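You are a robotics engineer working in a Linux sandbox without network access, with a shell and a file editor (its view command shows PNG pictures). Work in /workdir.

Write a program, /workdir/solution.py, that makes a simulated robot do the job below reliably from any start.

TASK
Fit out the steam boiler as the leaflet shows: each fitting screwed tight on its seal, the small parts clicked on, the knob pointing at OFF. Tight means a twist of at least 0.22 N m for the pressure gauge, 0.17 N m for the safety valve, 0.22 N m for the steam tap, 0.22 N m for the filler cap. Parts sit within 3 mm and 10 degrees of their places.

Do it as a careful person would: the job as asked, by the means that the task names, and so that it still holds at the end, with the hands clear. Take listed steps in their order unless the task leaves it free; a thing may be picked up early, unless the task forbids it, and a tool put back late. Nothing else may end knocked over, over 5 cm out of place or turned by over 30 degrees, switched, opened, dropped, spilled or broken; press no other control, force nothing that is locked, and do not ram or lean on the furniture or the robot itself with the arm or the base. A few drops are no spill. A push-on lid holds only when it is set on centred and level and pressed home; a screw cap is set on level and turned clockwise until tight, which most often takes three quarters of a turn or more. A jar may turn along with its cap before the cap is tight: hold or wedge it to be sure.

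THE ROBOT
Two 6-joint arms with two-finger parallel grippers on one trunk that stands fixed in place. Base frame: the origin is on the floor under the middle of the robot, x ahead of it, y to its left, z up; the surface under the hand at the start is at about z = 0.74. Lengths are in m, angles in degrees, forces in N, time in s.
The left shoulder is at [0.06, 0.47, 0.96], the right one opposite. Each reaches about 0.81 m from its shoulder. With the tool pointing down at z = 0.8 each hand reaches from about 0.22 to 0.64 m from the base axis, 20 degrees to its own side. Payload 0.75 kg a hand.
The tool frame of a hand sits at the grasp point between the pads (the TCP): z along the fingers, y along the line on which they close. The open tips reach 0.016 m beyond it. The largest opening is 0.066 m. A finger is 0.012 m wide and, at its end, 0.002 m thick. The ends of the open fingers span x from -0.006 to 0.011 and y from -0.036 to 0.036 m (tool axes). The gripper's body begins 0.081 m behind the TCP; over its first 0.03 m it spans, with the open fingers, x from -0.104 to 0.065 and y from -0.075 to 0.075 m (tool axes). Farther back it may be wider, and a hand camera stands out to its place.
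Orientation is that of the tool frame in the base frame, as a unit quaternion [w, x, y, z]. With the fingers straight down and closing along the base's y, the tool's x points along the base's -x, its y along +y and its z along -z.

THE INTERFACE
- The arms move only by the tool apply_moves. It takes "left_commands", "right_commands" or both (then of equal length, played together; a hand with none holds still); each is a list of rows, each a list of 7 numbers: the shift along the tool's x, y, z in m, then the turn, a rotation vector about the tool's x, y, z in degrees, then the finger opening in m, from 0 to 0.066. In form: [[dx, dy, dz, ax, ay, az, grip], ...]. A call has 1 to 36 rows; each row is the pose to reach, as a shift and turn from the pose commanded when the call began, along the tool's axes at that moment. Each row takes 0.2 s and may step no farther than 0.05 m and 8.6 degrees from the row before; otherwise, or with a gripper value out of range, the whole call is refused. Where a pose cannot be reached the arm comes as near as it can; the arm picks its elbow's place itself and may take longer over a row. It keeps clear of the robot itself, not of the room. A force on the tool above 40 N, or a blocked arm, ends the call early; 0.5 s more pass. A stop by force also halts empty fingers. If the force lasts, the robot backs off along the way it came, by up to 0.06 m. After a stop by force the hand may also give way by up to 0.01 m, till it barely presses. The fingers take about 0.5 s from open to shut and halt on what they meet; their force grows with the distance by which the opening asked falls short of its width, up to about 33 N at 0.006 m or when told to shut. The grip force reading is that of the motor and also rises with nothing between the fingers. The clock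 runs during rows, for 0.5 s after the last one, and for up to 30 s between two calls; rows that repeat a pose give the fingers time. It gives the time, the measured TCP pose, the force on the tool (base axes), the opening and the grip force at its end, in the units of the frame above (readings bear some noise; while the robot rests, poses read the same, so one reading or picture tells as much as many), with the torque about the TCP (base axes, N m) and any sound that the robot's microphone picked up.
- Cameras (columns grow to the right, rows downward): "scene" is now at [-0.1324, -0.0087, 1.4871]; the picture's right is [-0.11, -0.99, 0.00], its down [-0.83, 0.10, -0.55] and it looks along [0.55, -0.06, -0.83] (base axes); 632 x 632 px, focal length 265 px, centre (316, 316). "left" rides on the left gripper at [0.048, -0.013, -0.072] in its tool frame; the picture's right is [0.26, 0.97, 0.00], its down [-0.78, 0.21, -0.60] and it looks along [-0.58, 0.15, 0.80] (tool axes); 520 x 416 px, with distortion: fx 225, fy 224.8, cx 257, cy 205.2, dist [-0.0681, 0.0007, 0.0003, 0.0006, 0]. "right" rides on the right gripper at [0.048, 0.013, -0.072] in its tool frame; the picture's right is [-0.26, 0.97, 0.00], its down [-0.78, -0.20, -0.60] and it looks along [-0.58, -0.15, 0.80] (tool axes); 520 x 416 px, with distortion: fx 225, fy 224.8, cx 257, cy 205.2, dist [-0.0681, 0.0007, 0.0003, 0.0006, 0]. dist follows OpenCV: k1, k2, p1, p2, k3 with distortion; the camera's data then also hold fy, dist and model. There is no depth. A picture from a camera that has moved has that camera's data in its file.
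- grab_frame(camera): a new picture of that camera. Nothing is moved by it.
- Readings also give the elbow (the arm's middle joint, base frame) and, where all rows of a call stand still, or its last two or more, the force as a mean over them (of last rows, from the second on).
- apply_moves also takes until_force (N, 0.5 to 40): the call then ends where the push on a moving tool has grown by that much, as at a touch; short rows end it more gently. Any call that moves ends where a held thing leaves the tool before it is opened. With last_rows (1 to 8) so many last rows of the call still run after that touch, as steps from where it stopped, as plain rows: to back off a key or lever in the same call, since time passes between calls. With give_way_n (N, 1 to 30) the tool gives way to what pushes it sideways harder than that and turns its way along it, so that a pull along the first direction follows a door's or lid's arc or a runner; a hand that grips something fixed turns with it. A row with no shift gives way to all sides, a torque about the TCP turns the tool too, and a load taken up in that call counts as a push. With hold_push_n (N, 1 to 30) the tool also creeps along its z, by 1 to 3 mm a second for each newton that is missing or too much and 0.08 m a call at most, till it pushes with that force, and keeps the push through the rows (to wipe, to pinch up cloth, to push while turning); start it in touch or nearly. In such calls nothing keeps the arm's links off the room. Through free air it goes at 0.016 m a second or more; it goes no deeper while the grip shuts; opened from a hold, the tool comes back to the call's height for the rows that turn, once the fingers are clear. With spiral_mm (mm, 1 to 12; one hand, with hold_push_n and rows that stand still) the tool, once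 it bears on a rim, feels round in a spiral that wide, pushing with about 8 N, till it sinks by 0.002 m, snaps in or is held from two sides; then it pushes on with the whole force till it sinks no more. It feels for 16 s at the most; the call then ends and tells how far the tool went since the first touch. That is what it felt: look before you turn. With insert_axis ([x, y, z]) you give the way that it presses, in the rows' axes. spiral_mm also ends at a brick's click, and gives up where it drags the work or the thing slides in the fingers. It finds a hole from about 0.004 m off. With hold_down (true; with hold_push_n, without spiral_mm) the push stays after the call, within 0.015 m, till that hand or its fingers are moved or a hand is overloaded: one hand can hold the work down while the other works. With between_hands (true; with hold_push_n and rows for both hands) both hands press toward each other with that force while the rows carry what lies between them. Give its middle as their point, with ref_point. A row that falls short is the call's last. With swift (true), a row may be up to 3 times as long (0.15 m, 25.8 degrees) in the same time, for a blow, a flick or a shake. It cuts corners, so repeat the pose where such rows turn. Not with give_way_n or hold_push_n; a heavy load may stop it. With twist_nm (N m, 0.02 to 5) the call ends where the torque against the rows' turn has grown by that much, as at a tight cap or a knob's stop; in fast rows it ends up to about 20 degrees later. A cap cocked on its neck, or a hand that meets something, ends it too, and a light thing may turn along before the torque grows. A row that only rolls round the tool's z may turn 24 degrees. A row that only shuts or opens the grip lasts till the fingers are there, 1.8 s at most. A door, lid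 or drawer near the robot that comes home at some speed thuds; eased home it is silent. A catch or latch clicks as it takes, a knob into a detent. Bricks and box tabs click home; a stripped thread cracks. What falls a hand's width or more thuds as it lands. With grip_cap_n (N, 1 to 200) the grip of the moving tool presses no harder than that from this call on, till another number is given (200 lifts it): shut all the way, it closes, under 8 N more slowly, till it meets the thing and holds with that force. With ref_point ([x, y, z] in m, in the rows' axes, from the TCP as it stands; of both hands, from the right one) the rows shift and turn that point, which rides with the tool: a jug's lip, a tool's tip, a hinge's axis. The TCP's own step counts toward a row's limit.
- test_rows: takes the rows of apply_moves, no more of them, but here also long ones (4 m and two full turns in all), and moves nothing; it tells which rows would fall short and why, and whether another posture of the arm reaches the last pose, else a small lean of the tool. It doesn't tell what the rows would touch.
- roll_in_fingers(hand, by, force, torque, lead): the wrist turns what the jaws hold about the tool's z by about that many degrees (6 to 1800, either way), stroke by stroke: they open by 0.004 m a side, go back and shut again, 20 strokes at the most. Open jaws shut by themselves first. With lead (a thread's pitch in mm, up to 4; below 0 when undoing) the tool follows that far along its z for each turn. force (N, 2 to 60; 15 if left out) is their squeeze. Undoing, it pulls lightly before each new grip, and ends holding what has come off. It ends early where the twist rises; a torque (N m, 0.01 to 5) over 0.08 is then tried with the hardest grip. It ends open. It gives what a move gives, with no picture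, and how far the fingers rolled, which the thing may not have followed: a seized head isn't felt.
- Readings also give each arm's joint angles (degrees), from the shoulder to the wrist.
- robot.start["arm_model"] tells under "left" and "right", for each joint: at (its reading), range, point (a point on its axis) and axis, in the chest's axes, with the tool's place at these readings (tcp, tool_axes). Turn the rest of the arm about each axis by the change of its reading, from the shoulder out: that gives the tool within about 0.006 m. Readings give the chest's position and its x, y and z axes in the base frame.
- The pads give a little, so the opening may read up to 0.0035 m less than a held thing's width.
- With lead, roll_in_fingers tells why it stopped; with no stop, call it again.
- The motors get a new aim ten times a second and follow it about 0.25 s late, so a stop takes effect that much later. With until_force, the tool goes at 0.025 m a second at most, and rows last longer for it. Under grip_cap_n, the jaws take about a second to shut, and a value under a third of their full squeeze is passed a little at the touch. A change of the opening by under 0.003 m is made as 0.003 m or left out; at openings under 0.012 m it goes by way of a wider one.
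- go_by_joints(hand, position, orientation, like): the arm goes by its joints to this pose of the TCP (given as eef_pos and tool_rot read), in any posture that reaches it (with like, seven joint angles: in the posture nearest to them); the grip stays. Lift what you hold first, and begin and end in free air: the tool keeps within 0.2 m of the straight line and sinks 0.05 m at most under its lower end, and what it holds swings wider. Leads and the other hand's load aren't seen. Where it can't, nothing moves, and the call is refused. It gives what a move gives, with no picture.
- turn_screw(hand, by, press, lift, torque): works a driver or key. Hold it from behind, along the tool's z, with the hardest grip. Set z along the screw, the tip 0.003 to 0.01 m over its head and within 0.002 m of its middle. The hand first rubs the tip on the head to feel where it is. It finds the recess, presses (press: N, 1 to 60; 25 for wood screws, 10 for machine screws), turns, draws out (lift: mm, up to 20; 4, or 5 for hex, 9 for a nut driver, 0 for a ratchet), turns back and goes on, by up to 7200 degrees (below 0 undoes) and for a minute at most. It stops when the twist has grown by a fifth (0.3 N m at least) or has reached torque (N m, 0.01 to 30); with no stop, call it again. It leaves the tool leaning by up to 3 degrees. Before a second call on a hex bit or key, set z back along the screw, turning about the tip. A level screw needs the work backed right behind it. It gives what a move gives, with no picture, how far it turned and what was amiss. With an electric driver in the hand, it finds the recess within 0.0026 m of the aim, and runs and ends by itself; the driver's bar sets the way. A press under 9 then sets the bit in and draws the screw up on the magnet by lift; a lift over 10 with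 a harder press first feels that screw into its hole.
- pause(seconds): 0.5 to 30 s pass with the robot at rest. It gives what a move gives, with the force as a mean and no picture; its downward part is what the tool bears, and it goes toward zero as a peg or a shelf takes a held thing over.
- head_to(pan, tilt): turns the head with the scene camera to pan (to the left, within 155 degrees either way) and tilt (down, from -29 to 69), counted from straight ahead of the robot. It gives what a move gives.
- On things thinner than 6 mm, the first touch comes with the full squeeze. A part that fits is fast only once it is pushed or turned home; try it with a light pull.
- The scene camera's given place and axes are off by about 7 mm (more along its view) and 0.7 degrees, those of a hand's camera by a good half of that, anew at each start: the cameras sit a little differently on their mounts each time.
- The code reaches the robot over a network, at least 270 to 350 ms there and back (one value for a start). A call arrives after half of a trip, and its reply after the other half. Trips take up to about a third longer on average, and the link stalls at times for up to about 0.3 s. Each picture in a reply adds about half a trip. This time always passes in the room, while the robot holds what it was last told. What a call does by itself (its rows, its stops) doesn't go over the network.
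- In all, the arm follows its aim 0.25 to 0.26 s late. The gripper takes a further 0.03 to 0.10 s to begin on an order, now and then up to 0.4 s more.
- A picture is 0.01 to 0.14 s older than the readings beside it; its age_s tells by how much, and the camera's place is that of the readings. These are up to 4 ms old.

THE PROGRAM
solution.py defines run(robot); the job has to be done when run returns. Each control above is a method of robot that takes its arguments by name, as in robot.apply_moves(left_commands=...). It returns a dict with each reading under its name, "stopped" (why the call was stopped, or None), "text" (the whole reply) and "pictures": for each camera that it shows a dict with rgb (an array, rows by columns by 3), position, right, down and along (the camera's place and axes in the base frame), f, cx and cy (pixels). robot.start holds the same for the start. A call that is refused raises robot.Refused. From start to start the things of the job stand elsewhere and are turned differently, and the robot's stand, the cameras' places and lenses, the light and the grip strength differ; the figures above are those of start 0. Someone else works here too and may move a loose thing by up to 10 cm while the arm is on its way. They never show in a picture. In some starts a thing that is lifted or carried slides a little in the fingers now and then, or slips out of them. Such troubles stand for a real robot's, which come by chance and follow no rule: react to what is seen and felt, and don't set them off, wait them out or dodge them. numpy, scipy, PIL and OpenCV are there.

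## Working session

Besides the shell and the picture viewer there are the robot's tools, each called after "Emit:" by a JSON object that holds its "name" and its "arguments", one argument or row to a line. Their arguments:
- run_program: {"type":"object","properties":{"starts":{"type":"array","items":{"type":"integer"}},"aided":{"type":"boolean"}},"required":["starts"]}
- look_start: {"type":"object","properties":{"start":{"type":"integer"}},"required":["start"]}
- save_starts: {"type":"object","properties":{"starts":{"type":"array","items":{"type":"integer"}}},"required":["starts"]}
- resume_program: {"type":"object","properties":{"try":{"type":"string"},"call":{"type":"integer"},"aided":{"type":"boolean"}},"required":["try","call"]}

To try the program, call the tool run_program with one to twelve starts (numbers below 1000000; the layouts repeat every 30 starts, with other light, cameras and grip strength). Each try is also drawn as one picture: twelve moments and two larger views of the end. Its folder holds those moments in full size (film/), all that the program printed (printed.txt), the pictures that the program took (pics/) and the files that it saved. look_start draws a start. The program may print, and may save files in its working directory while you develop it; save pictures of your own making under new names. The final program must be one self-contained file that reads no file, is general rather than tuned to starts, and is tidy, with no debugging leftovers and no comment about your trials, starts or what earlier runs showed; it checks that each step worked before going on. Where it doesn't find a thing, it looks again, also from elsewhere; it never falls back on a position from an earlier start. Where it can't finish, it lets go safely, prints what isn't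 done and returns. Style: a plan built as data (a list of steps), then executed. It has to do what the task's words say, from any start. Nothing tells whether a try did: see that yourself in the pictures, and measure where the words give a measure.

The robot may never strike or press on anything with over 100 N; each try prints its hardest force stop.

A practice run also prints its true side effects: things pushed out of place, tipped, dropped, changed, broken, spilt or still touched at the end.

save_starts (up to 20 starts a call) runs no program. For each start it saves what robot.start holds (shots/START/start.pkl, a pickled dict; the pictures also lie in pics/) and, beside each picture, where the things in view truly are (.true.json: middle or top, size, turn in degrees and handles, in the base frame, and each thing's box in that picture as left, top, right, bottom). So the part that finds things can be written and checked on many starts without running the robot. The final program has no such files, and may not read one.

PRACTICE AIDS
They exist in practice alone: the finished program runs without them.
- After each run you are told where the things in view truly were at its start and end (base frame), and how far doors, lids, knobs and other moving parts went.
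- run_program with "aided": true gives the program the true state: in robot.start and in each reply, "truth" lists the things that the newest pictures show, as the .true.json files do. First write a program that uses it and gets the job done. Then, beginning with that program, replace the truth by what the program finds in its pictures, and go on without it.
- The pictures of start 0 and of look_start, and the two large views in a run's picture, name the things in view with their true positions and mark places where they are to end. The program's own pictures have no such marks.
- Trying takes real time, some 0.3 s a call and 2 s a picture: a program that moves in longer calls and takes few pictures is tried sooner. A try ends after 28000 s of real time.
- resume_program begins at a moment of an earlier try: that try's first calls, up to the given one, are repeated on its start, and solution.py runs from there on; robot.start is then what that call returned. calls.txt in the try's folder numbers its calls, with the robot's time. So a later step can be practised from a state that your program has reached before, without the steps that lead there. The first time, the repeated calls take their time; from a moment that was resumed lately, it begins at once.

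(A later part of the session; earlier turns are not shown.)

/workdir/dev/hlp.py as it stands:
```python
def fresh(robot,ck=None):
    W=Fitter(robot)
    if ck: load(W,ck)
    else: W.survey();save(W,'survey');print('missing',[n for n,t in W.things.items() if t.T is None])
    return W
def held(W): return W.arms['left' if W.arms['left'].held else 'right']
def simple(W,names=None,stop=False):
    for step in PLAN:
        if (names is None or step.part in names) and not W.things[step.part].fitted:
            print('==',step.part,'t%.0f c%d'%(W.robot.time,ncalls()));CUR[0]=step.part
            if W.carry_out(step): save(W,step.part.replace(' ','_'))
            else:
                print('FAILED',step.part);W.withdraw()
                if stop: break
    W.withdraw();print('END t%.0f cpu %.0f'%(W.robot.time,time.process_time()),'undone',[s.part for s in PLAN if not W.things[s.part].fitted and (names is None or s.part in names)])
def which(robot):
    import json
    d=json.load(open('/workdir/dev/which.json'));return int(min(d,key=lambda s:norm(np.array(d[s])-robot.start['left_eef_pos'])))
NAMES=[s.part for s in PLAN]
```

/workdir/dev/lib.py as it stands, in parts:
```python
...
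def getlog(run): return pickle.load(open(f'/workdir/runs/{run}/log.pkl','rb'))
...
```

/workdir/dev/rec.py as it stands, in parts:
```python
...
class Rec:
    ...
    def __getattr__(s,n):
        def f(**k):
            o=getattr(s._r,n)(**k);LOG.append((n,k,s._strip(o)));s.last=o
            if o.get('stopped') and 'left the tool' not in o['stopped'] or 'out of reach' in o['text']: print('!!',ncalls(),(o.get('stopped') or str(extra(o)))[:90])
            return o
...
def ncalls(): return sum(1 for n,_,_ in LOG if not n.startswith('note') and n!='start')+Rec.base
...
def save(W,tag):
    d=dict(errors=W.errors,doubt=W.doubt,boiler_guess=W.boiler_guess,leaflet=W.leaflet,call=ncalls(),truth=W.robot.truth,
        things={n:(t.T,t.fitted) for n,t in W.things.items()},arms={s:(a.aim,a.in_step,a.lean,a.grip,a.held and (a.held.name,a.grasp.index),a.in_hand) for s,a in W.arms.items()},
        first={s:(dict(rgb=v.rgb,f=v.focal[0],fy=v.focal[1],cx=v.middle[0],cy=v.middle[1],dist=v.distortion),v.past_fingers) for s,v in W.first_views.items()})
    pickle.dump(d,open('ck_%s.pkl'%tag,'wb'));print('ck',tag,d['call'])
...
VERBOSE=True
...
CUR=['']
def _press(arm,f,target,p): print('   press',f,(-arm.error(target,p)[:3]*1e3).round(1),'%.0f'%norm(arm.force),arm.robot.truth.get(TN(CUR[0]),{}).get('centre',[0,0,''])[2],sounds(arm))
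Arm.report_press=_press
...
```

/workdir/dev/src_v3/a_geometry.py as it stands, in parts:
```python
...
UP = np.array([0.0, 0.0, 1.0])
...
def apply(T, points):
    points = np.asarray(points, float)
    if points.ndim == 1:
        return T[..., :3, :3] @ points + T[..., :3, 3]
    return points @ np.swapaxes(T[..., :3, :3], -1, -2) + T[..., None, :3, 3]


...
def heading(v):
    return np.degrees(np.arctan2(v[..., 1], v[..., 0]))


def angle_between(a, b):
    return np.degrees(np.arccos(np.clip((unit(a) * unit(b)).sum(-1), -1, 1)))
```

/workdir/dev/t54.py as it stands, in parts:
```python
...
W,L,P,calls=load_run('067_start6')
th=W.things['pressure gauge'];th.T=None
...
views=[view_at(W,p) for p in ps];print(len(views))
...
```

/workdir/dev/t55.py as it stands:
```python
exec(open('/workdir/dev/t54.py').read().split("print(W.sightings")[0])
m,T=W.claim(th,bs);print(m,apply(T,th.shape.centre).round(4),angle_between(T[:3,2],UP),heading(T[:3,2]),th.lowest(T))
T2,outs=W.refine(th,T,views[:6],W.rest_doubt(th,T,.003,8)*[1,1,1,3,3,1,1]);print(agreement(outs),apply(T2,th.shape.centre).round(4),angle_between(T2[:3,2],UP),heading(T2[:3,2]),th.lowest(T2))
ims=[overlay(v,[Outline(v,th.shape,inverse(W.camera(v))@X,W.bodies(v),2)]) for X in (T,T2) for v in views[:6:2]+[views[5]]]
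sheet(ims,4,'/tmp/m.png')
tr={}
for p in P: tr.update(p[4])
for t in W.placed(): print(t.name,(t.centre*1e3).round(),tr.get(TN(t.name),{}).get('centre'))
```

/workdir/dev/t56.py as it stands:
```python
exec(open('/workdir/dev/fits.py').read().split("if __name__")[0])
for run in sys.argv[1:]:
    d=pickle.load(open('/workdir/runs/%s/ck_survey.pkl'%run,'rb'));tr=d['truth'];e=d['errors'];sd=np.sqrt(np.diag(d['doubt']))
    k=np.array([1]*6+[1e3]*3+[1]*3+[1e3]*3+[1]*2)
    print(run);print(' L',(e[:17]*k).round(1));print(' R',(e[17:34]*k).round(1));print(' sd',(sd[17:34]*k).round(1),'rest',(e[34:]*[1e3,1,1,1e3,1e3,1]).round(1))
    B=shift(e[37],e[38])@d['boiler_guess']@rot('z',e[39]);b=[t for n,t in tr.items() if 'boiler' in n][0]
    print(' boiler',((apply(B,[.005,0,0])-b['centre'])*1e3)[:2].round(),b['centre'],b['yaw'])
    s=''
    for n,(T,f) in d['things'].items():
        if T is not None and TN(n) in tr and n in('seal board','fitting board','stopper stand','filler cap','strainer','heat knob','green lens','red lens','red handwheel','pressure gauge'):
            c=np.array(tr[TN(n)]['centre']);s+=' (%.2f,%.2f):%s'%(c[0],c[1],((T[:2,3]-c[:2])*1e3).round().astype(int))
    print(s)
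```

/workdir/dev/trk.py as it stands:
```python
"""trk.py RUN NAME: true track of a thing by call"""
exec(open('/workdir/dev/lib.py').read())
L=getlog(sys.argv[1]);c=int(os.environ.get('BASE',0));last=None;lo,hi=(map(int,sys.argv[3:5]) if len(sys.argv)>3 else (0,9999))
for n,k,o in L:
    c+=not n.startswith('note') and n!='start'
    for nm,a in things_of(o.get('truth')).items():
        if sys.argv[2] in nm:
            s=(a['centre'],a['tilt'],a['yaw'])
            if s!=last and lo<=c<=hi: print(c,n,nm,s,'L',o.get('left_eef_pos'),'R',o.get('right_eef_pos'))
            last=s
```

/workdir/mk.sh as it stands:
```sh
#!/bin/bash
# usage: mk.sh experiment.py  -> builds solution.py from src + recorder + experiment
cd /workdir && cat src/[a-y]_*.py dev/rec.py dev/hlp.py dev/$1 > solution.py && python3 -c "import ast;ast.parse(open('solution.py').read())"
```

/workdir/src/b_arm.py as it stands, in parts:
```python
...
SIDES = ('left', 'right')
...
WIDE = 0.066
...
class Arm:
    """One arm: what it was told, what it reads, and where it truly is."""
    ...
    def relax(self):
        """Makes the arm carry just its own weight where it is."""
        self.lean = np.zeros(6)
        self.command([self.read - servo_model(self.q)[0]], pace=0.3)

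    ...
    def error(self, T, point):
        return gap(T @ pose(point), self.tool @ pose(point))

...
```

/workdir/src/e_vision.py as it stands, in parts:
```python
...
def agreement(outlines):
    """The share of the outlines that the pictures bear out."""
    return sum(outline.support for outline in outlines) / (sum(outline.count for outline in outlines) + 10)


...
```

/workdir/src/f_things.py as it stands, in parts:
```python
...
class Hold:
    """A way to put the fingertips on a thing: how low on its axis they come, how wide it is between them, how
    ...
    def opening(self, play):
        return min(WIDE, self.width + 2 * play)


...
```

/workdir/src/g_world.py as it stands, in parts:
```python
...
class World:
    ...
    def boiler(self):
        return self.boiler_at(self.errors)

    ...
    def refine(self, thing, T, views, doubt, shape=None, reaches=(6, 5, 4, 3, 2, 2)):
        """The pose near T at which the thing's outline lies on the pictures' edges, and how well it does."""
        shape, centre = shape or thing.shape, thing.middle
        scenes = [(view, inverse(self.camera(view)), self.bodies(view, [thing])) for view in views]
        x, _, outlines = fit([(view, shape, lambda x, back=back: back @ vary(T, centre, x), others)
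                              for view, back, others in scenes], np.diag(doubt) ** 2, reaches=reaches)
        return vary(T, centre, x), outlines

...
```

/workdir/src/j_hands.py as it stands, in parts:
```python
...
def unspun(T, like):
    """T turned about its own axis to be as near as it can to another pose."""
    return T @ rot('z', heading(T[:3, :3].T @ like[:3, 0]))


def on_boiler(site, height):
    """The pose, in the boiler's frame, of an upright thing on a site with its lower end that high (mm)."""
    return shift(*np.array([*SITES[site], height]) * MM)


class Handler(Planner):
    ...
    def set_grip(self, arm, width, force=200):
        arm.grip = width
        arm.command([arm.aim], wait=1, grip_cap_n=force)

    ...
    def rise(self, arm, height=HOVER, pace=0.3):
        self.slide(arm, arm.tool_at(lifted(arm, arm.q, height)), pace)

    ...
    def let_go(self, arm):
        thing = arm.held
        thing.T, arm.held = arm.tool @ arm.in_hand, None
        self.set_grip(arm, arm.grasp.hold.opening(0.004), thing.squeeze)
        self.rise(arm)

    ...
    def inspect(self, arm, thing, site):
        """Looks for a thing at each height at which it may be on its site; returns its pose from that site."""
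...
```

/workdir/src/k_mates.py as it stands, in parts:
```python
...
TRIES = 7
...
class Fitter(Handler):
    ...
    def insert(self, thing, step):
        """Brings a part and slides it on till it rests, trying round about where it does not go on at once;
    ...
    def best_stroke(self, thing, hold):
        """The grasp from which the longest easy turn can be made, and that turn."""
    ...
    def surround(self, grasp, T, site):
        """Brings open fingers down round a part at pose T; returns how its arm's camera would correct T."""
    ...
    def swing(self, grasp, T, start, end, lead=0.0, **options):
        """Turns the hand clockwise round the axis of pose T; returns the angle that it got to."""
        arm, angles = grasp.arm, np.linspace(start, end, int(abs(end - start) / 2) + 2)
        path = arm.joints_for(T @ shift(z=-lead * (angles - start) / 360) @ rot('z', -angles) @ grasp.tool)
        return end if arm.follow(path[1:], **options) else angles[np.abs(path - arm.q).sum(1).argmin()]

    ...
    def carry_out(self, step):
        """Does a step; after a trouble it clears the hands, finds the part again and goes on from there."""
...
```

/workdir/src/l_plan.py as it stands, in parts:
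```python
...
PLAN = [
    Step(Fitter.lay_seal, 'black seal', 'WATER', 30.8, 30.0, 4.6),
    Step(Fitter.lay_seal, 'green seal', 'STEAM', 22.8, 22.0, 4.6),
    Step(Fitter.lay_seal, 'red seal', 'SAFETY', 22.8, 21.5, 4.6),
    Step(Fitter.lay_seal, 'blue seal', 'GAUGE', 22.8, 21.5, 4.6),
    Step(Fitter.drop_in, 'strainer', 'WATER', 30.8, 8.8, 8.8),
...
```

```bash
cd /workdir && sed -i "s/;b=\[t for n,t in tr.items() if 'boiler' in n\]\[0\]//; s/    print(' boiler'.*/    print(' boiler',B[:2,3].round(4))/" dev/t56.py && python3 dev/t56.py 067_start0 067_start3 067_start5 067_start6 067_start8
```

```text
067_start0
 L [-0.7  0.1 -0.2  2.7  0.9  1.8  1.  -0.7  5.3 -0.3 -0.  -0.1 -0.1 -2.3 -0.5  0.1  0.1]
 R [ 0.2 -0.   0.3 -1.2  0.2  3.8 -0.4 -0.1 -1.4 -0.1  0.3 -0.1  0.   2.2  0.4 -0.  -0. ]
 sd [0.1 0.2 0.1 0.  0.1 0.1 0.1 0.1 0.1 0.  0.  0.1 1.5 1.1 1.3 0.1 0.1] rest [-0.1 -0.   0.3  1.7  5.6 -0.1]
 boiler [0.44 0.01]
 (0.47,0.33):[-2  0] (0.50,-0.30):[1 0] (0.30,-0.20):[-1  0] (0.57,-0.31):[-1  0] (0.57,-0.44):[-4  1] (0.29,0.23):[-2  1] (0.37,-0.26):[-1  1] (0.69,-0.18):[-1 -1] (0.32,-0.01):[-2  0] (0.60,0.04):[-2  0]
067_start3
 L [ 0.   0.  -0.  -0.4  0.2 -2.  -2.8 -1.9  1.5 -0.1  0.2 -0.1  0.  -0.5  0.8 -0.1  0.1]
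 R [-0.1 -0.2  0.1 -0.   0.4 -1.   3.1 -0.2 -1.8 -0.2 -0.5  0.3 -0.1  0.4 -0.9 -0.1 -0.1]
 sd [0.1 0.2 0.2 0.1 0.  0.1 0.1 0.1 0.1 0.  0.  0.1 1.5 1.1 1.3 0.1 0.1] rest [-0.2 -0.1  0.1  4.7  7.7 -0.1]
 boiler [ 0.49 -0.05]
 (0.56,0.25):[ 0 -3] (0.54,-0.35):[-1  3] (0.35,-0.26):[-2 -1] (0.56,-0.52):[-2  0] (0.68,-0.44):[-3 -1] (0.36,0.20):[ 0 -1] (0.47,-0.49):[-2  2] (0.36,-0.14):[-2 -1] (0.40,0.26):[ 0 -1] (0.48,0.36):[-2 -4]
067_start5
 L [ 1.6  0.2  0.  -2.8  2.8 -2.1  0.4 -0.6 -8.1 -0.  -0.7  0.2  0.4  1.6  0.  -0.2  0.1]
 R [ 0.2  0.4 -0.   1.5 -0.7  1.3 -1.  -5.1  0.4  0.1 -0.7  0.2 -0.2 -1.6  0.6  0.2 -0.1]
 sd [0.1 0.2 0.1 0.  0.1 0.1 0.1 0.1 0.1 0.  0.  0.1 1.5 1.1 1.2 0.1 0.1] rest [  1.2  -0.1  -0.  -10.9  -4.2   0.5]
 boiler [0.43 0.06]
 (0.52,0.37):[-9  5] (0.44,-0.29):[-1  4] (0.30,-0.15):[-4  3] (0.36,-0.44):[1 4] (0.60,-0.07):[-4  8] (0.34,0.40):[-8  5] (0.31,-0.25):[-3  2] (0.72,-0.22):[-1  9] (0.56,0.15):[-6  3] (0.30,0.17):[-6  3]
067_start6
 L [-2.   0.   0.7  3.1 -2.2  3.6 -1.7  2.6  1.8 -0.1 -0.4 -0.  -0.6  0.4 -0.2 -0.  -0.1]
 R [-1.3  0.1  0.2  1.7  3.8  0.2 -0.2  1.4  2.3 -0.2 -0.6  0.1  0.6 -0.3  0.8  0.1 -0. ]
 sd [0.1 0.2 0.2 0.  0.1 0.1 0.1 0.1 0.1 0.  0.  0.1 1.5 1.1 1.3 0.1 0.1] rest [ 1.   0.2 -0.3 -3.6 -7.4 -1.2]
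 boiler [0.48 0.05]
 (0.41,0.33):[-1 -4] (0.64,-0.30):[-10  -4] (0.35,-0.15):[-9 -4] (0.49,-0.14):[-9 -4] (0.35,-0.37):[-10  -1] (0.54,0.36):[ 1 -7] (0.36,-0.10):[-8 -3] (0.45,-0.32):[-10  -4] (0.34,0.10):[-4 -2] (0.61,0.45):[ 4 -9]
067_start8
 L [ 0.3  0.2 -0.1 -2.3 -0.3 -1.8  0.6  1.1 -2.6  0.1 -0.1  0.1  0.   1.   0.3 -0.  -0.1]
 R [-0.  -0.1  0.6 -0.7  0.7 -0.2  4.4 -0.2 -1.  -0.3 -0.1  0.2  0.1 -1.   0.3  0.   0.1]
 sd [0.1 0.2 0.1 0.  0.1 0.1 0.1 0.1 0.1 0.  0.  0.1 1.5 1.1 1.2 0.1 0.1] rest [ 0.9 -0.   0.1 -7.5 -2.4 -0.4]
 boiler [ 0.44 -0.05]
 (0.48,0.29):[ 0 -6] (0.50,-0.35):[-4  1] (0.30,-0.26):[-3 -2] (0.60,-0.40):[-10  -2] (0.55,-0.24):[-2  2] (0.34,0.27):[-1 -4] (0.31,-0.34):[-4 -3] (0.38,-0.30):[-4 -3] (0.32,0.33):[ 1 -4] (0.28,-0.07):[-3 -3]
```

```bash
cd /workdir && cat > dev/t57.py <<'E'
exec(open('/workdir/dev/lib.py').read())
for run in sys.argv[1:]:
    L=getlog(run)
    for side in SIDES:
        X=np.array([k['T'][:6]*[1e3,1e3,1e3,1,1,1] for n,k,o in L if n=='note:fit' and k['kind']=='boiler' and k['side']==side])
        if len(X): print(run,side,len(X),'mean',X.mean(0).round(1),'sd',X.std(0).round(1),'max',np.abs(X).max(0).round(1))
E
python3 dev/t57.py 067_start0 067_start3 067_start5 067_start6 067_start8
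cat >> dev/t55.py <<'E'
for v in views[:6]:
    T3,outs=W.refine(th,T,[v],np.array([.004,.004,.002,6,6,6,1]));print(v.read.round(),agreement(outs).round(2),(apply(T3,th.middle)*1e3).round(1),angle_between(T3[:3,2],UP).round(),heading(T3[:3,2]).round())
E
python3 dev/t55.py | tail -6;  python3 dev/trk.py 067_start6 'pressure gauge' 100 260 | cut -c1-100
```

```text
067_start0 left 20 mean [-0.8  0.3  0.  -0.   0.2  0. ] sd [0.7 0.7 0.6 0.2 0.1 0.1] max [1.8 1.6 1.2 0.3 0.4 0.1]
067_start0 right 6 mean [-0.3 -0.2 -0.   0.1 -0.1  0. ] sd [0.5 0.5 0.6 0.1 0.4 0.1] max [1.1 0.7 0.8 0.2 0.6 0.1]
067_start3 left 10 mean [-0.6 -0.3 -0.4  0.2 -0.2 -0. ] sd [0.4 0.7 0.3 0.1 0.2 0.1] max [1.4 1.3 0.8 0.2 0.4 0.1]
067_start3 right 15 mean [-0.  -0.6 -0.1  0.1 -0.1 -0. ] sd [0.2 0.5 0.7 0.1 0.2 0.1] max [0.3 1.4 1.5 0.3 0.4 0.2]
067_start5 left 6 mean [-0.3 -0.3  0.1  0.3 -0.3 -0.1] sd [0.6 0.6 0.6 0.1 0.2 0.1] max [1.6 0.9 1.1 0.4 0.7 0.3]
067_start5 right 9 mean [ 0.6  0.8  0.1  0.1 -0.3  0.1] sd [0.3 0.2 0.5 0.1 0.1 0.1] max [1.2 1.1 1.3 0.2 0.5 0.1]
067_start6 right 5 mean [-0.  -1.1 -0.2 -0.1 -0.3 -0.1] sd [0.4 0.3 0.4 0.  0.1 0.1] max [0.8 1.6 0.8 0.1 0.4 0.1]
067_start8 left 15 mean [-0.3  0.1 -0.4  0.1 -0.1  0. ] sd [0.5 0.7 0.4 0.1 0.2 0.2] max [1.  1.6 0.9 0.3 0.6 0.3]
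067_start8 right 11 mean [-0.2  0.1 -0.1  0.1 -0.1  0.1] sd [0.6 0.5 0.6 0.1 0.2 0.1] max [1.2 0.9 1.2 0.4 0.5 0.3]
[ 27.   2. 129.   3.  46. -44.] 0.46 [ 319.  -290.5  769.9] 55.0 -78.0
[ 19.  -1. 134.   6.  38. -88.] 0.48 [ 319.2 -292.7  771.7] 55.0 -79.0
[ 21.  -3. 135.  -7.  44. -69.] 0.46 [ 319.8 -291.1  771.5] 54.0 -78.0
[ 34.  -9. 144. -26.  49. -56.] 0.48 [ 320.9 -290.5  769.7] 54.0 -78.0
[ -0.  21. 106.  36.  62.  76.] 0.4 [ 319.9 -287.5  770.6] 54.0 -71.0
[  6.   2. 132.  45.  28.  80.] 0.42 [ 320.  -288.6  770.1] 53.0 -71.0
105 grab_frame pressure gauge ([0.334, -0.283, 0.772], 75, 69.0) L None R None
106 apply_moves pressure gauge ([0.325, -0.271, 0.76], 63, 112.0) L [0.2961, 0.4187, 1.0648] R [0.35
107 apply_moves pressure gauge ([0.326, -0.27, 0.76], 63, 107.0) L [0.2961, 0.4187, 1.0648] R [0.352
```

```bash
cd /workdir && cat > dev/e26.py <<'E'
def curve(W,name,holds):
    step=[s for s in PLAN if s.part==name][0];th=W.things[name];CUR[0]=name
    def action(W,th,step):
        arm,_=W.insert(th,step);W.let_go(arm);W.report_seat(th,step,W.inspect(arm,th,step.site));save(W,'on_'+name.split()[1])
        start=th.T
        place=lambda:unspun(W.boiler@on_boiler(step.site,step.seat+(step.rest-step.seat)*max(0,1-th.turned/1080)),start)
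        g,stroke=W.best_stroke(th,holds[0]);arm=g.arm;W.report_stroke(g,stroke);seen=W.surround(g,place(),step.site)
        while th.turned<1000:
            n=min(stroke,1005-th.turned);W.set_grip(arm,0);a=W.swing(g,seen@place(),0,n,.0015,pace=.6,twist_nm=.2);W.report_turn(arm,th,a,1);th.turned+=a
            if not arm.in_step: arm.relax()
            W.set_grip(arm,holds[0].opening(.004))
            if arm.in_step: W.swing(g,seen@place(),a,0,pace=.9);print('      err',(arm.error(seen@place()@g.tool,g.point)[:3]*1e3).round(1))
            else: W.rise(arm);seen=W.surround(g,place(),step.site)
        W.rise(arm);save(W,'near_'+name.split()[1])
        for hold in holds:
            g,stroke=W.best_stroke(th,hold);arm=g.arm;W.report_stroke(g,stroke);miss=0
            for tw in ([.06,.06,.1,.14,.18,.22,.26,.3,.35,.4,.5] if hold is holds[0] else [.3,.4,.5,.6]):
                seen=W.surround(g,place(),step.site);W.set_grip(arm,0)
                a=W.swing(g,seen@place(),0,min(stroke,60 if tw<.07 or hold is not holds[0] else 36),0,pace=.15,twist_nm=tw);print('  tw',tw,'fired' if 'torque' in arm.stop else arm.stop[-30:],end='');W.report_turn(arm,th,a,1)
                miss+='torque' not in arm.stop and tw>.07
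                arm.relax();W.set_grip(arm,hold.opening(.004));W.rise(arm)
                if miss>2: break
        W.set_grip(arm,WIDE);W.report_seat(th,step,W.inspect(arm,th,step.site))
    print('==',name)
    if W.carry_out(step._replace(action=action)): save(W,name.split()[1])
def main(robot):
    global VERBOSE,TRIES;VERBOSE=False;TRIES=3
    s=which(robot);W=fresh(robot)
    c={6:'steam tap',3:'safety valve',8:'pressure gauge'}.get(s)
    if c: curve(W,c,W.things[c].holds[:1]+[Hold(5,23.5)]*(s==3))
    simple(W,{6:['red handwheel'],3:[],8:[],0:['green seal','blue seal','heat knob'],4:['green seal','red seal','heat knob','green lens'],7:['green seal','steam tap','red handwheel']}[s])
E
sed -i 's/^def _turn.*/def _turn(W,arm,th,a,went): print("  turn %.0f"%a,"w %.1f Tz %.2f F %.0f"%(arm.width*1e3,arm.reply[arm.side+"_ft_torque"][2],norm(arm.force)),tr(W,th.name)[14:],arm.stop[-28:] if "tool pass" not in arm.stop else "FORCE")/' dev/rec.py
sed -i "s/if o.get('stopped') and 'left the tool' not in o\['stopped'\] or/if o.get('stopped') and 'left the tool' not in o['stopped'] and 'torque grew' not in o['stopped'] or/" dev/rec.py
sed -i "s/^def _press(arm,f,target,p): print(/def _press(arm,f,target,p): PRESS.append(f);VERBOSE and print(/" dev/rec.py
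cat >> dev/rec.py <<'E'
PRESS=[]
_push=Arm.push
def push(s,T,p,*a,**k):
    PRESS.clear();c=s.clicks;left=_push(s,T,p,*a,**k);print('  push c%d n%d f%s left %.1f click %d'%(ncalls(),len(PRESS),PRESS[-1:],left*1e3,s.clicks-c));return left
Arm.push=push
E
./mk.sh e26.py
```

```text
(no output)
```

Emit:
{"name": "run_program", "arguments": {
  "starts": [36,33,38,30,34,37],
  "aided": true
}}

```text
start 36: the program ran to its end; ended at 792 s after 375 calls; force stops 0; side effects: none; picture: runs/068_start36/film.png
truly, at the start (base frame, m): blue seal middle [0.369, 0.36, 0.764], turned -82.0 degrees; red seal middle [0.379, 0.291, 0.764], turned -82.0 degrees; green seal middle [0.444, 0.371, 0.764], turned -82.0 degrees; black seal middle [0.453, 0.301, 0.764], turned -82.0 degrees; strainer middle [0.544, 0.359, 0.759], turned 143.0 degrees; pressure gauge middle [0.355, -0.367, 0.762], turned 95.0 degrees; safety valve middle [0.306, -0.061, 0.753], turned -47.0 degrees; steam tap middle [0.54, -0.257, 0.751], turned -2.0 degrees; filler cap middle [0.491, -0.14, 0.765], turned -169.0 degrees; red handwheel middle [0.359, -0.097, 0.748], turned -2.0 degrees; green lamp lens middle [0.337, 0.102, 0.748], turned 2.0 degrees; heat knob middle [0.454, -0.316, 0.75], turned -66.0 degrees; blue outlet stopper middle [0.436, -0.208, 0.75], turned -48.0 degrees; stopper stand middle [0.355, -0.155, 0.75], turned -90.0 degrees; seal board middle [0.414, 0.331, 0.754], turned -82.0 degrees; fitting board middle [0.635, -0.299, 0.75], turned -116.0 degrees
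truly, at the end (base frame, m): blue seal middle [0.369, 0.36, 0.764], turned -82.0 degrees; red seal middle [0.379, 0.291, 0.764], turned -82.0 degrees; green seal middle [0.444, 0.371, 0.764], turned -82.0 degrees; black seal middle [0.453, 0.301, 0.764], turned -82.0 degrees; strainer middle [0.544, 0.359, 0.759], turned 143.0 degrees; pressure gauge middle [0.355, -0.367, 0.762], turned 95.0 degrees; safety valve middle [0.335, -0.005, 0.753], turned -19.0 degrees; steam tap middle [0.548, -0.04, 0.877], turned 59.0 degrees; filler cap middle [0.491, -0.14, 0.765], turned -169.0 degrees; red handwheel middle [0.36, -0.095, 0.748], turned -2.0 degrees; red lamp lens middle [0.606, 0.454, 0.748], turned 83.0 degrees; green lamp lens middle [0.337, 0.102, 0.748], turned 2.0 degrees; heat knob middle [0.454, -0.316, 0.75], turned -66.0 degrees; blue outlet stopper middle [0.436, -0.208, 0.75], turned -48.0 degrees; seal board middle [0.414, 0.331, 0.754], turned -82.0 degrees; stopper stand middle [0.355, -0.155, 0.75], turned -90.0 degrees
ck survey 48
missing []
== steam tap
 plan steam tap c48 cost 3.5 right hold 0 final True tilts 36 60
  peck c104 [0. 0.] err [-0.8  0.1 -0.2 -0.3  0.   0.3] w 23.9 [0.547, -0.04, 0.883] y59.0 t2 
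  seat c107 [-0.2  0.1 12.7] tilt 0.1 head 59 [0.548, -0.04, 0.882] y59.0 t0
ck on_tap 107
  strokes c107 right 75 lean 38
  turn 75 w 23.5 Tz 0.27 F 22 , 0.881] y-14.0 t0 
      err [ 0.3  0.2 -2.2]
  turn 75 w 23.3 Tz 0.24 F 26 , 0.881] y-89.0 t0 
      err [ 0.8  0.2 -1.7]
  turn 75 w 23.3 Tz 0.21 F 26 , 0.881] y-165.0 t0 
      err [ 0.9 -0.5 -2.1]
  turn 75 w 23.5 Tz 0.18 F 25  0.88] y118.0 t0 
      err [ 1.1 -0.8 -2.2]
  turn 75 w 23.5 Tz 0.23 F 25 , 0.88] y43.0 t0 
      err [ 0.8  0.1 -2.6]
  turn 75 w 23.5 Tz 0.12 F 27  0.88] y-31.0 t0 
      err [ 0.5 -0.2 -1.7]
  turn 75 w 23.3 Tz 0.23 F 25 , 0.88] y-107.0 t0 
      err [ 0.2  0.3 -2. ]
  turn 75 w 23.3 Tz 0.24 F 28 , 0.879] y178.0 t0 
      err [ 1.5  0.3 -2.2]
  turn 75 w 23.5 Tz 0.22 F 28 , 0.879] y101.0 t0 
      err [ 0.9  0.3 -2.7]
  turn 75 w 23.5 Tz 0.20 F 26  0.879] y26.0 t0 
      err [ 0.2  0.  -1.7]
  turn 75 w 23.5 Tz 0.24 F 25  0.878] y-48.0 t0 
      err [ 0.8  0.3 -1.6]
  turn 75 w 23.5 Tz 0.24 F 17  0.878] y-122.0 t0 
      err [ 1.1 -0.9 -1.7]
  turn 75 w 23.3 Tz 0.23 F 26 , 0.878] y162.0 t0 
      err [ 1.5 -0.8 -1.9]
  turn 30 w 23.5 Tz 0.03 F 19  0.878] y129.0 t0 
      err [ 1.2 -0.6 -1.3]
ck near_tap 180
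  strokes c180 right 75 lean 38
  tw 0.06   turn 60 w 23.5 Tz 0.34 F 23 , 0.878] y76.0 t0 
  tw 0.06   turn 60 w 23.5 Tz 0.42 F 27  0.877] y64.0 t0 
  tw 0.1 fired  turn 27 w 23.3 Tz 0.00 F 10  0.877] y63.0 t0 pose is now the measured one
  tw 0.14   turn 36 w 23.5 Tz 0.16 F 12  0.877] y63.0 t0 
  tw 0.18   turn 36 w 23.3 Tz 0.19 F 6  0.877] y60.0 t0 
  tw 0.22   turn 36 w 23.3 Tz 0.21 F 6  0.877] y59.0 t0 
  seat c305 [0.1 0.  8.1] tilt 0.5 head 59 [0.548, -0.04, 0.877] y59.0 t0
ck tap 305
== red handwheel t682 c305
 plan red handwheel c305 cost 1.4 right hold 0 final True tilts 30 30
red handwheel, try 1: the fingers missed the red handwheel
 plan red handwheel c331 cost 1.4 right hold 0 final True tilts 30 30
red handwheel, try 2: the fingers missed the red handwheel
 plan red handwheel c356 cost 1.4 right hold 0 final True tilts 30 30
red handwheel, try 3: the fingers missed the red handwheel
FAILED red handwheel
END t792 cpu 45 undone ['red handwheel']

start 33: the program ran to its end; ended at 122 s after 49 calls; force stops 0; side effects: none; picture: runs/068_start33/film.png
truly, at the start (base frame, m): blue seal middle [0.525, 0.284, 0.764], turned -96.0 degrees; red seal middle [0.518, 0.215, 0.764], turned -96.0 degrees; green seal middle [0.6, 0.277, 0.764], turned -96.0 degrees; black seal middle [0.593, 0.207, 0.764], turned -96.0 degrees; strainer middle [0.365, 0.198, 0.759], turned -171.0 degrees; pressure gauge middle [0.68, -0.437, 0.762], turned -82.0 degrees; safety valve middle [0.655, -0.26, 0.753], turned 134.0 degrees; steam tap middle [0.36, -0.508, 0.751], turned -130.0 degrees; filler cap middle [0.564, -0.52, 0.763], turned -152.0 degrees; red handwheel middle [0.465, -0.489, 0.748], turned -86.0 degrees; red lamp lens middle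 [0.48, 0.363, 0.748], turned 23.0 degrees; green lamp lens middle [0.403, 0.263, 0.748], turned -41.0 degrees; heat knob middle [0.363, -0.137, 0.75], turned -179.0 degrees; blue outlet stopper middle [0.347, 0.147, 0.75], turned 113.0 degrees; stopper stand middle [0.355, -0.255, 0.75], turned -90.0 degrees; seal board middle [0.561, 0.246, 0.754], turned -96.0 degrees
truly, at the end (base frame, m): blue seal middle [0.525, 0.284, 0.764], turned -96.0 degrees; red seal middle [0.518, 0.215, 0.764], turned -96.0 degrees; green seal middle [0.6, 0.277, 0.764], turned -96.0 degrees; black seal middle [0.593, 0.207, 0.764], turned -96.0 degrees; strainer middle [0.365, 0.198, 0.759], turned -171.0 degrees; pressure gauge middle [0.68, -0.437, 0.762], turned -82.0 degrees; safety valve middle [0.655, -0.26, 0.753], turned 134.0 degrees; steam tap middle [0.36, -0.508, 0.751], turned -130.0 degrees; filler cap middle [0.564, -0.52, 0.763], turned -152.0 degrees; red handwheel middle [0.465, -0.489, 0.748], turned -86.0 degrees; red lamp lens middle [0.48, 0.363, 0.748], turned 23.0 degrees; green lamp lens middle [0.403, 0.263, 0.748], turned -41.0 degrees; heat knob middle [0.363, -0.137, 0.75], turned -179.0 degrees; blue outlet stopper middle [0.347, 0.147, 0.75], turned 113.0 degrees; fitting board middle [0.537, -0.354, 0.75], turned -99.0 degrees; stopper stand middle [0.355, -0.255, 0.75], turned -90.0 degrees
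ck survey 49
missing []
Traceback (most recent call last):
  File "solution.py", line 1991, in run
    try: main(Rec(robot))
         ~~~~^^^^^^^^^^^^
  File "solution.py", line 2092, in main
    simple(W,{6:['red handwheel'],3:[],8:[],0:['green seal','blue seal','heat knob'],4:['green seal','red seal','heat knob','green lens'],7:['green seal','steam tap','red handwheel']}[s])
             ~~~~~~~~~~~~~~~~~~~~~~~~~~~~~~~~~~~~~~~~~~~~~~~~~~~~~~~~~~~~~~~~~~~~~~~~~~~~~~~~~~~~~~~~~~~~~~~~~~~~~~~~~~~~~~~~~~~~~~~~~~~~~~~~~~~~~~~~~~~~~~~~~~~~~~~~~~~~~~~~~~~~~~~~~~^^^
KeyError: 15

start 38: the program ran to its end; ended at 222 s after 86 calls; force stops 0; side effects: none; picture: runs/068_start38/film.png
truly, at the start (base frame, m): blue seal middle [0.461, 0.338, 0.764], turned -113.0 degrees; red seal middle [0.434, 0.273, 0.764], turned -113.0 degrees; green seal middle [0.53, 0.309, 0.764], turned -113.0 degrees; black seal middle [0.503, 0.245, 0.764], turned -113.0 degrees; strainer middle [0.337, 0.265, 0.759], turned -64.0 degrees; pressure gauge middle [0.551, -0.24, 0.762], turned 22.0 degrees; safety valve middle [0.395, -0.408, 0.753], turned -116.0 degrees; steam tap middle [0.416, -0.492, 0.751], turned -12.0 degrees; filler cap middle [0.597, -0.401, 0.769], turned 41.0 degrees; red handwheel middle [0.309, -0.341, 0.748], turned -155.0 degrees; red lamp lens middle [0.276, -0.067, 0.748], turned -156.0 degrees; green lamp lens middle [0.323, 0.324, 0.748], turned 58.0 degrees; heat knob middle [0.376, -0.297, 0.75], turned -114.0 degrees; blue outlet stopper middle [0.481, -0.502, 0.75], turned 137.0 degrees; stopper stand middle [0.305, -0.255, 0.75], turned -90.0 degrees; fitting board middle [0.5, -0.355, 0.75], turned -90.0 degrees
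truly, at the end (base frame, m): blue seal middle [0.461, 0.338, 0.764], turned -113.0 degrees; red seal middle [0.434, 0.273, 0.764], turned -113.0 degrees; green seal middle [0.53, 0.309, 0.764], turned -113.0 degrees; black seal middle [0.503, 0.245, 0.764], turned -113.0 degrees; strainer middle [0.337, 0.265, 0.759], turned -64.0 degrees; pressure gauge middle [0.58, -0.201, 0.762], turned -86.0 degrees; safety valve middle [0.395, -0.408, 0.753], turned -116.0 degrees; steam tap middle [0.416, -0.492, 0.751], turned -12.0 degrees; filler cap middle [0.597, -0.401, 0.769], turned 41.0 degrees; red handwheel middle [0.309, -0.341, 0.748], turned -155.0 degrees; red lamp lens middle [0.276, -0.067, 0.748], turned -156.0 degrees; green lamp lens middle [0.323, 0.324, 0.748], turned 58.0 degrees; heat knob middle [0.376, -0.297, 0.75], turned -114.0 degrees; blue outlet stopper middle [0.481, -0.502, 0.75], turned 137.0 degrees; stopper stand middle [0.305, -0.255, 0.75], turned -90.0 degrees; fitting board middle [0.5, -0.355, 0.75], turned -90.0 degrees
ck survey 54
missing []
== pressure gauge
 plan pressure gauge c54 cost 1.7 right hold 0 final True tilts 38 38
pressure gauge, try 1: the pressure gauge is not where it was
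 plan pressure gauge c66 cost inf left hold 0 final True tilts 45 135
pressure gauge, try 2: no hand can bring the pressure gauge to its place
 plan pressure gauge c81 cost inf left hold 0 final True tilts 45 135
pressure gauge, try 3: no hand can bring the pressure gauge to its place
END t222 cpu 40 undone []

start 30: the program ran to its end; ended at 116 s after 47 calls; force stops 0; side effects: none; picture: runs/068_start30/film.png
truly, at the start (base frame, m): blue seal middle [0.454, 0.379, 0.764], turned -118.0 degrees; red seal middle [0.421, 0.317, 0.764], turned -118.0 degrees; green seal middle [0.52, 0.344, 0.764], turned -118.0 degrees; black seal middle [0.488, 0.282, 0.764], turned -118.0 degrees; strainer middle [0.291, 0.23, 0.759], turned 105.0 degrees; pressure gauge middle [0.568, -0.437, 0.762], turned 49.0 degrees; safety valve middle [0.642, -0.298, 0.753], turned 118.0 degrees; steam tap middle [0.306, -0.402, 0.751], turned 27.0 degrees; filler cap middle [0.57, -0.311, 0.773], turned 96.0 degrees; red handwheel middle [0.374, -0.261, 0.748], turned -95.0 degrees; green lamp lens middle [0.317, -0.007, 0.748], turned -40.0 degrees; heat knob middle [0.69, -0.182, 0.75], turned -176.0 degrees; blue outlet stopper middle [0.388, -0.466, 0.75], turned -123.0 degrees; stopper stand middle [0.305, -0.205, 0.75], turned -90.0 degrees; seal board middle [0.473, 0.329, 0.754], turned -118.0 degrees; fitting board middle [0.5, -0.305, 0.75], turned -90.0 degrees
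truly, at the end (base frame, m): blue seal middle [0.454, 0.379, 0.764], turned -118.0 degrees; red seal middle [0.421, 0.317, 0.764], turned -118.0 degrees; green seal middle [0.52, 0.344, 0.764], turned -118.0 degrees; black seal middle [0.488, 0.282, 0.764], turned -118.0 degrees; strainer middle [0.291, 0.23, 0.759], turned 105.0 degrees; pressure gauge middle [0.568, -0.437, 0.762], turned 49.0 degrees; safety valve middle [0.642, -0.298, 0.753], turned 118.0 degrees; steam tap middle [0.306, -0.402, 0.751], turned 27.0 degrees; filler cap middle [0.57, -0.311, 0.773], turned 96.0 degrees; red handwheel middle [0.374, -0.261, 0.748], turned -95.0 degrees; red lamp lens middle [0.598, 0.043, 0.748], turned 179.0 degrees; green lamp lens middle [0.317, -0.007, 0.748], turned -40.0 degrees; heat knob middle [0.69, -0.182, 0.75], turned -176.0 degrees; blue outlet stopper middle [0.388, -0.466, 0.75], turned -123.0 degrees; fitting board middle [0.5, -0.305, 0.75], turned -90.0 degrees; seal board middle [0.473, 0.329, 0.754], turned -118.0 degrees
ck survey 47
missing []
Traceback (most recent call last):
  File "solution.py", line 1991, in run
    try: main(Rec(robot))
         ~~~~^^^^^^^^^^^^
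  File "solution.py", line 2092, in main
    simple(W,{6:['red handwheel'],3:[],8:[],0:['green seal','blue seal','heat knob'],4:['green seal','red seal','heat knob','green lens'],7:['green seal','steam tap','red handwheel']}[s])
             ~~~~~~~~~~~~~~~~~~~~~~~~~~~~~~~~~~~~~~~~~~~~~~~~~~~~~~~~~~~~~~~~~~~~~~~~~~~~~~~~~~~~~~~~~~~~~~~~~~~~~~~~~~~~~~~~~~~~~~~~~~~~~~~~~~~~~~~~~~~~~~~~~~~~~~~~~~~~~~~~~~~~~~~~~~^^^
KeyError: 19

start 34: the program ran to its end; ended at 112 s after 50 calls; force stops 0; side effects: none; picture: runs/068_start34/film.png
truly, at the start (base frame, m): red seal middle [0.545, 0.313, 0.764], turned -58.0 degrees; black seal middle [0.609, 0.353, 0.764], turned -58.0 degrees; strainer middle [0.352, 0.345, 0.759], turned 160.0 degrees; safety valve middle [0.307, -0.347, 0.753], turned 113.0 degrees; steam tap middle [0.301, -0.278, 0.751], turned -166.0 degrees; filler cap middle [0.648, -0.114, 0.763], turned 159.0 degrees; red handwheel middle [0.414, -0.27, 0.748], turned 94.0 degrees; green lamp lens middle [0.324, 0.14, 0.748], turned -125.0 degrees; heat knob middle [0.337, -0.037, 0.75], turned -26.0 degrees; blue outlet stopper middle [0.516, -0.121, 0.75], turned -1.0 degrees; stopper stand middle [0.355, -0.155, 0.75], turned -90.0 degrees; fitting board middle [0.55, -0.255, 0.75], turned -90.0 degrees; seal board middle [0.56, 0.364, 0.754], turned -58.0 degrees
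truly, at the end (base frame, m): blue seal middle [0.508, 0.372, 0.764], turned -58.0 degrees; red seal middle [0.545, 0.313, 0.764], turned -58.0 degrees; black seal middle [0.609, 0.353, 0.764], turned -58.0 degrees; strainer middle [0.352, 0.345, 0.759], turned 160.0 degrees; pressure gauge middle [0.621, 0.038, 0.762], turned 136.0 degrees; safety valve middle [0.307, -0.347, 0.753], turned 113.0 degrees; steam tap middle [0.301, -0.278, 0.751], turned -166.0 degrees; filler cap middle [0.648, -0.114, 0.763], turned 159.0 degrees; red handwheel middle [0.414, -0.27, 0.748], turned 94.0 degrees; red lamp lens middle [0.643, 0.128, 0.748], turned 6.0 degrees; green lamp lens middle [0.324, 0.14, 0.748], turned -125.0 degrees; heat knob middle [0.337, -0.037, 0.75], turned -26.0 degrees; blue outlet stopper middle [0.516, -0.121, 0.75], turned -1.0 degrees; fitting board middle [0.55, -0.255, 0.75], turned -90.0 degrees; seal board middle [0.56, 0.364, 0.754], turned -58.0 degrees
ck survey 50
missing []
Traceback (most recent call last):
  File "solution.py", line 1991, in run
    try: main(Rec(robot))
         ~~~~^^^^^^^^^^^^
  File "solution.py", line 2092, in main
    simple(W,{6:['red handwheel'],3:[],8:[],0:['green seal','blue seal','heat knob'],4:['green seal','red seal','heat knob','green lens'],7:['green seal','steam tap','red handwheel']}[s])
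             ~~~~~~~~~~~~~~~~~~~~~~~~~~~~~~~~~~~~~~~~~~~~~~~~~~~~~~~~~~~~~~~~~~~~~~~~~~~~~~~~~~~~~~~~~~~~~~~~~~~~~~~~~~~~~~~~~~~~~~~~~~~~~~~~~~~~~~~~~~~~~~~~~~~~~~~~~~~~~~~~~~~~~~~~~~^^^
KeyError: 9

start 37: the program ran to its end; ended at 1142 s after 625 calls; force stops 2, the hardest at 40 N; side effects: none; picture: runs/068_start37/film.png
truly, at the start (base frame, m): blue seal middle [0.441, 0.448, 0.764], turned -54.0 degrees; red seal middle [0.482, 0.391, 0.764], turned -54.0 degrees; green seal middle [0.502, 0.492, 0.764], turned -54.0 degrees; black seal middle [0.543, 0.435, 0.764], turned -54.0 degrees; strainer middle [0.309, 0.444, 0.759], turned -17.0 degrees; pressure gauge middle [0.49, -0.227, 0.772], turned 36.0 degrees; safety valve middle [0.326, 0.063, 0.753], turned -97.0 degrees; steam tap middle [0.277, -0.228, 0.751], turned 92.0 degrees; filler cap middle [0.64, -0.113, 0.763], turned -146.0 degrees; red handwheel middle [0.393, -0.296, 0.748], turned -108.0 degrees; green lamp lens middle [0.572, 0.279, 0.748], turned -122.0 degrees; heat knob middle [0.275, -0.036, 0.75], turned -177.0 degrees; blue outlet stopper middle [0.47, -0.334, 0.75], turned -109.0 degrees; stopper stand middle [0.305, -0.105, 0.75], turned -90.0 degrees; fitting board middle [0.484, -0.169, 0.75], turned -90.0 degrees; seal board middle [0.494, 0.443, 0.754], turned -54.0 degrees
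truly, at the end (base frame, m): blue seal middle [0.44, 0.448, 0.764], turned -54.0 degrees; red seal middle [0.481, 0.391, 0.764], turned -55.0 degrees; green seal middle [0.494, 0.005, 0.847], turned 55.0 degrees; black seal middle [0.542, 0.435, 0.764], turned -54.0 degrees; strainer middle [0.309, 0.444, 0.759], turned -17.0 degrees; pressure gauge middle [0.49, -0.227, 0.772], turned 36.0 degrees; safety valve middle [0.326, 0.063, 0.753], turned -97.0 degrees; steam tap middle [0.49, 0.002, 0.877], turned -149.0 degrees; filler cap middle [0.64, -0.113, 0.763], turned -146.0 degrees; red handwheel middle [0.495, 0.005, 0.904], turned -34.0 degrees; heat knob middle [0.275, -0.036, 0.75], turned -177.0 degrees; blue outlet stopper middle [0.47, -0.334, 0.75], turned -109.0 degrees; seal board middle [0.493, 0.443, 0.754], turned -55.0 degrees; fitting board middle [0.484, -0.169, 0.75], turned -90.0 degrees; stopper stand middle [0.305, -0.105, 0.75], turned -90.0 degrees
0.7  0.2] w 23.9 [0.496, 0.011, 0.892] y76.0 t4 
  peck c218 [-0.5 -0.8] err [ 2.6 -0.2  7.   0.  -0.5 -0.2] w 23.9 [0.497, 0.009, 0.892] y74.0 t2 
  peck c236 [0.5 0.8] err [ 1.   0.1  6.7  0.4 -0.3 -0.3] w 23.9 [0.496, 0.01, 0.892] y73.0 t3 
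!! 284 stopped in row 2 (right hand): the force on the tool passed its limit at 40 N (the reading
steam tap, try 1: the right arm was stopped: stopped in row 2 (right hand): the force on the tool passed its limit at 40 N (the readings are from after the stop); the commanded pose is now the measured one
 plan steam tap c302 cost 1.0 right hold 0 final True tilts 30 30
  peck c327 [0. 0.] err [-0.9 -0.1 -0.7 -0.4  0.1  0.2] w 23.6 [0.489, 0.002, 0.883] y-150.0 t2 
  seat c330 [ 0.7  2.  11. ] tilt 2.4 head -149 [0.49, 0.002, 0.882] y-150.0 t0
  strokes c330 left 90 lean 38
  turn 90 w 23.6 Tz 0.16 F 26 0.881] y118.0 t0 
  turn 90 w 23.6 Tz 0.21 F 24 .881] y28.0 t0 
  turn 90 w 23.6 Tz 0.19 F 28 .881] y-62.0 t0 
  turn 90 w 23.6 Tz 0.25 F 21 0.88] y-153.0 t0 
  turn 90 w 23.6 Tz 0.19 F 27 0.88] y132.0 t0 
  turn 90 w 23.6 Tz 0.22 F 24  0.88] y43.0 t0 
  turn 90 w 23.6 Tz 0.18 F 28  0.879] y-46.0 t0 
  turn 90 w 23.6 Tz 0.23 F 28  0.879] y-136.0 t0 
  turn 90 w 23.2 Tz 0.19 F 26 0.879] y148.0 t0 
  turn 90 w 23.6 Tz 0.23 F 27 0.878] y59.0 t0 
  turn 90 w 23.6 Tz 0.23 F 23 .878] y-25.0 t0 
  turn 90 w 23.6 Tz 0.23 F 24 .878] y-115.0 t0 
  turn 90 w 23.2 Tz 0.52 F 24 0.877] y-145.0 t0 
  turn 90 w 23.6 Tz 0.46 F 22 0.877] y-146.0 t0 
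  turn 90 w 23.6 Tz 0.55 F 24 0.877] y-147.0 t0 
  turn 90 w 23.6 Tz 0.53 F 24 0.877] y-148.0 t0 
  turn 90 w 23.6 Tz 0.46 F 18 0.877] y-148.0 t0 
  turn 90 w 23.6 Tz 0.52 F 23 0.877] y-148.0 t0 
!! 534 stopped in row 9 (left hand): the force on the tool passed its limit at 40 N (the readings
  turn 25 w 23.2 Tz -0.30 F 16 0.877] y-149.0 t0 FORCE
  turn 90 w 23.6 Tz 0.49 F 25 0.877] y-149.0 t0 
steam tap, try 2: the steam tap does not come tight
  strokes c570 left 90 lean 38
steam tap, try 3: the steam tap does not come tight
FAILED steam tap
== red handwheel t1067 c574
 plan red handwheel c574 cost 1.2 right hold 0 final True tilts 30 30
  peck c606 [0. 0.] err [ 1.8 -0.   1.   0.4 -0.6 -0.1] w 37.2 [0.495, 0.005, 0.905] y-30.0 t0 
  push c616 n6 f[np.int64(18)] left -2.3 click 1
  seat c619 [ 1.  -0.5 57.9] tilt 2.1 head 87 [0.495, 0.005, 0.904] y-34.0 t0
  seat c619 [ 1.  -0.5 57.9] tilt 2.1 head 87 [0.495, 0.005, 0.904] y-34.0 t0
ck red_handwheel 619
END t1142 cpu 51 undone ['steam tap']
```

```bash
cd /workdir && cut -c1-150 runs/068_start37/printed.txt | head -32; python3 dev/fits.py 068_start37 160 240 | cut -c1-130 | head -24; python3 dev/fits.py 068_start38 54 90 all | cut -c1-130
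```

```text
ck survey 55
missing []
== green seal t138 c55
 plan green seal c55 cost 1.4 left hold 0 final True tilts 30 30
  peck c95 [0. 0.] err [ 0.7 -1.2 -5.  -0.1 -0.1 -0. ] w 27.9 [0.495, 0.004, 0.861] y32.0 t7 
  seat c98 [ 0.3 -0.3 18. ] tilt 19.0 head -156 [0.495, 0.004, 0.859] y32.0 t7
  push c134 n8 f[np.int64(21)] left -0.2 click 0
  seat c137 [-0.6 -0.3  3.7] tilt 0.4 head -158 [0.494, 0.005, 0.847] y55.0 t0
ck green_seal 137
== steam tap t282 c137
 plan steam tap c137 cost 2.8 right hold 0 final True tilts 45 52
  peck c166 [0. 0.] err [ 2.5  2.   8.7  0.3 -0.9  0.3] w 23.9 [0.496, 0.011, 0.892] y77.0 t4 
  peck c177 [0.9 0. ] err [ 2.1  0.7  8.2 -0.  -0.6  0.1] w 23.9 [0.497, 0.01, 0.892] y75.0 t5 
  peck c191 [-0.4  0.8] err [ 2.4  1.1  8.8  0.  -0.7  0.2] w 23.9 [0.496, 0.011, 0.892] y76.0 t4 
  peck c218 [-0.5 -0.8] err [ 2.6 -0.2  7.   0.  -0.5 -0.2] w 23.9 [0.497, 0.009, 0.892] y74.0 t2 
  peck c236 [0.5 0.8] err [ 1.   0.1  6.7  0.4 -0.3 -0.3] w 23.9 [0.496, 0.01, 0.892] y73.0 t3 
!! 284 stopped in row 2 (right hand): the force on the tool passed its limit at 40 N (the reading
steam tap, try 1: the right arm was stopped: stopped in row 2 (right hand): the force on the tool passed its limit at 40 N (the readings are from afte
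 plan steam tap c302 cost 1.0 right hold 0 final True tilts 30 30
  peck c327 [0. 0.] err [-0.9 -0.1 -0.7 -0.4  0.1  0.2] w 23.6 [0.489, 0.002, 0.883] y-150.0 t2 
  seat c330 [ 0.7  2.  11. ] tilt 2.4 head -149 [0.49, 0.002, 0.882] y-150.0 t0
  strokes c330 left 90 lean 38
  turn 90 w 23.6 Tz 0.16 F 26 0.881] y118.0 t0 
  turn 90 w 23.6 Tz 0.21 F 24 .881] y28.0 t0 
  turn 90 w 23.6 Tz 0.19 F 28 .881] y-62.0 t0 
  turn 90 w 23.6 Tz 0.25 F 21 0.88] y-153.0 t0 
  turn 90 w 23.6 Tz 0.19 F 27 0.88] y132.0 t0 
  turn 90 w 23.6 Tz 0.22 F 24  0.88] y43.0 t0 
  turn 90 w 23.6 Tz 0.18 F 28  0.879] y-46.0 t0 
  turn 90 w 23.6 Tz 0.23 F 28  0.879] y-136.0 t0 
  turn 90 w 23.2 Tz 0.19 F 26 0.879] y148.0 t0 
  turn 90 w 23.6 Tz 0.23 F 27 0.878] y59.0 t0 
#19 c160 hand steam tap 0.56/0.67 est [494.3  10.5 902. ] tilt 1 | true [0.494, 0.009, 0.902] 2 77.0 191_right.png
#21 c169 hand steam tap 0.57/0.70 est [495.9  11.5 921.8] tilt 1 | true [0.496, 0.01, 0.923] 3 76.0 200_right.png
#23 c172 hand steam tap 0.56/0.66 est [496.1  12.5 902.1] tilt 0 | true [0.496, 0.011, 0.902] 4 76.0 203_right.png
#25 c180 hand steam tap 0.59/0.70 est [496.9  10.4 922.7] tilt 1 | true [0.497, 0.009, 0.924] 4 75.0 212_right.png
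#27 c185 hand steam tap 0.57/0.66 est [493.3  11.7 902.7] tilt 0 | true [0.493, 0.01, 0.903] 4 76.0 217_right.png
#29 c194 hand steam tap 0.61/0.75 est [497.2  10.9 920.9] tilt 8 | true [0.498, 0.009, 0.922] 7 76.0 227_right.png
#31 c197 hand steam tap 0.64/0.74 est [493.5  11.4 900.6] tilt 1 | true [0.493, 0.01, 0.902] 2 75.0 230_right.png
#33 c209 hand steam tap 0.59/0.68 est [493.3  10.7 907.8] tilt 2 | true [0.494, 0.009, 0.909] 4 76.0 242_right.png
#35 c211 hand steam tap 0.63/0.71 est [492.8  10.6 900.9] tilt 3 | true [0.493, 0.009, 0.902] 3 76.0 245_right.png
#37 c221 hand steam tap 0.62/0.70 est [495.8  12.7 918.4] tilt 0 | true [0.496, 0.011, 0.922] 3 75.0 255_right.png
#39 c225 hand steam tap 0.63/0.73 est [496.1  11.3 902.2] tilt 0 | true [0.496, 0.009, 0.904] 3 74.0 259_right.png
#41 c239 hand steam tap 0.59/0.70 est [492.3  10.5 909.3] tilt 2 | true [0.493, 0.009, 0.913] 5 74.0 274_right.png
#1 c57 confirm pressure gauge 0.03/-0.05 est [ 543.9 -243.5  762.1] tilt 0 | true [0.58, -0.201, 0.762] 180 -86.0 077_right.png
```

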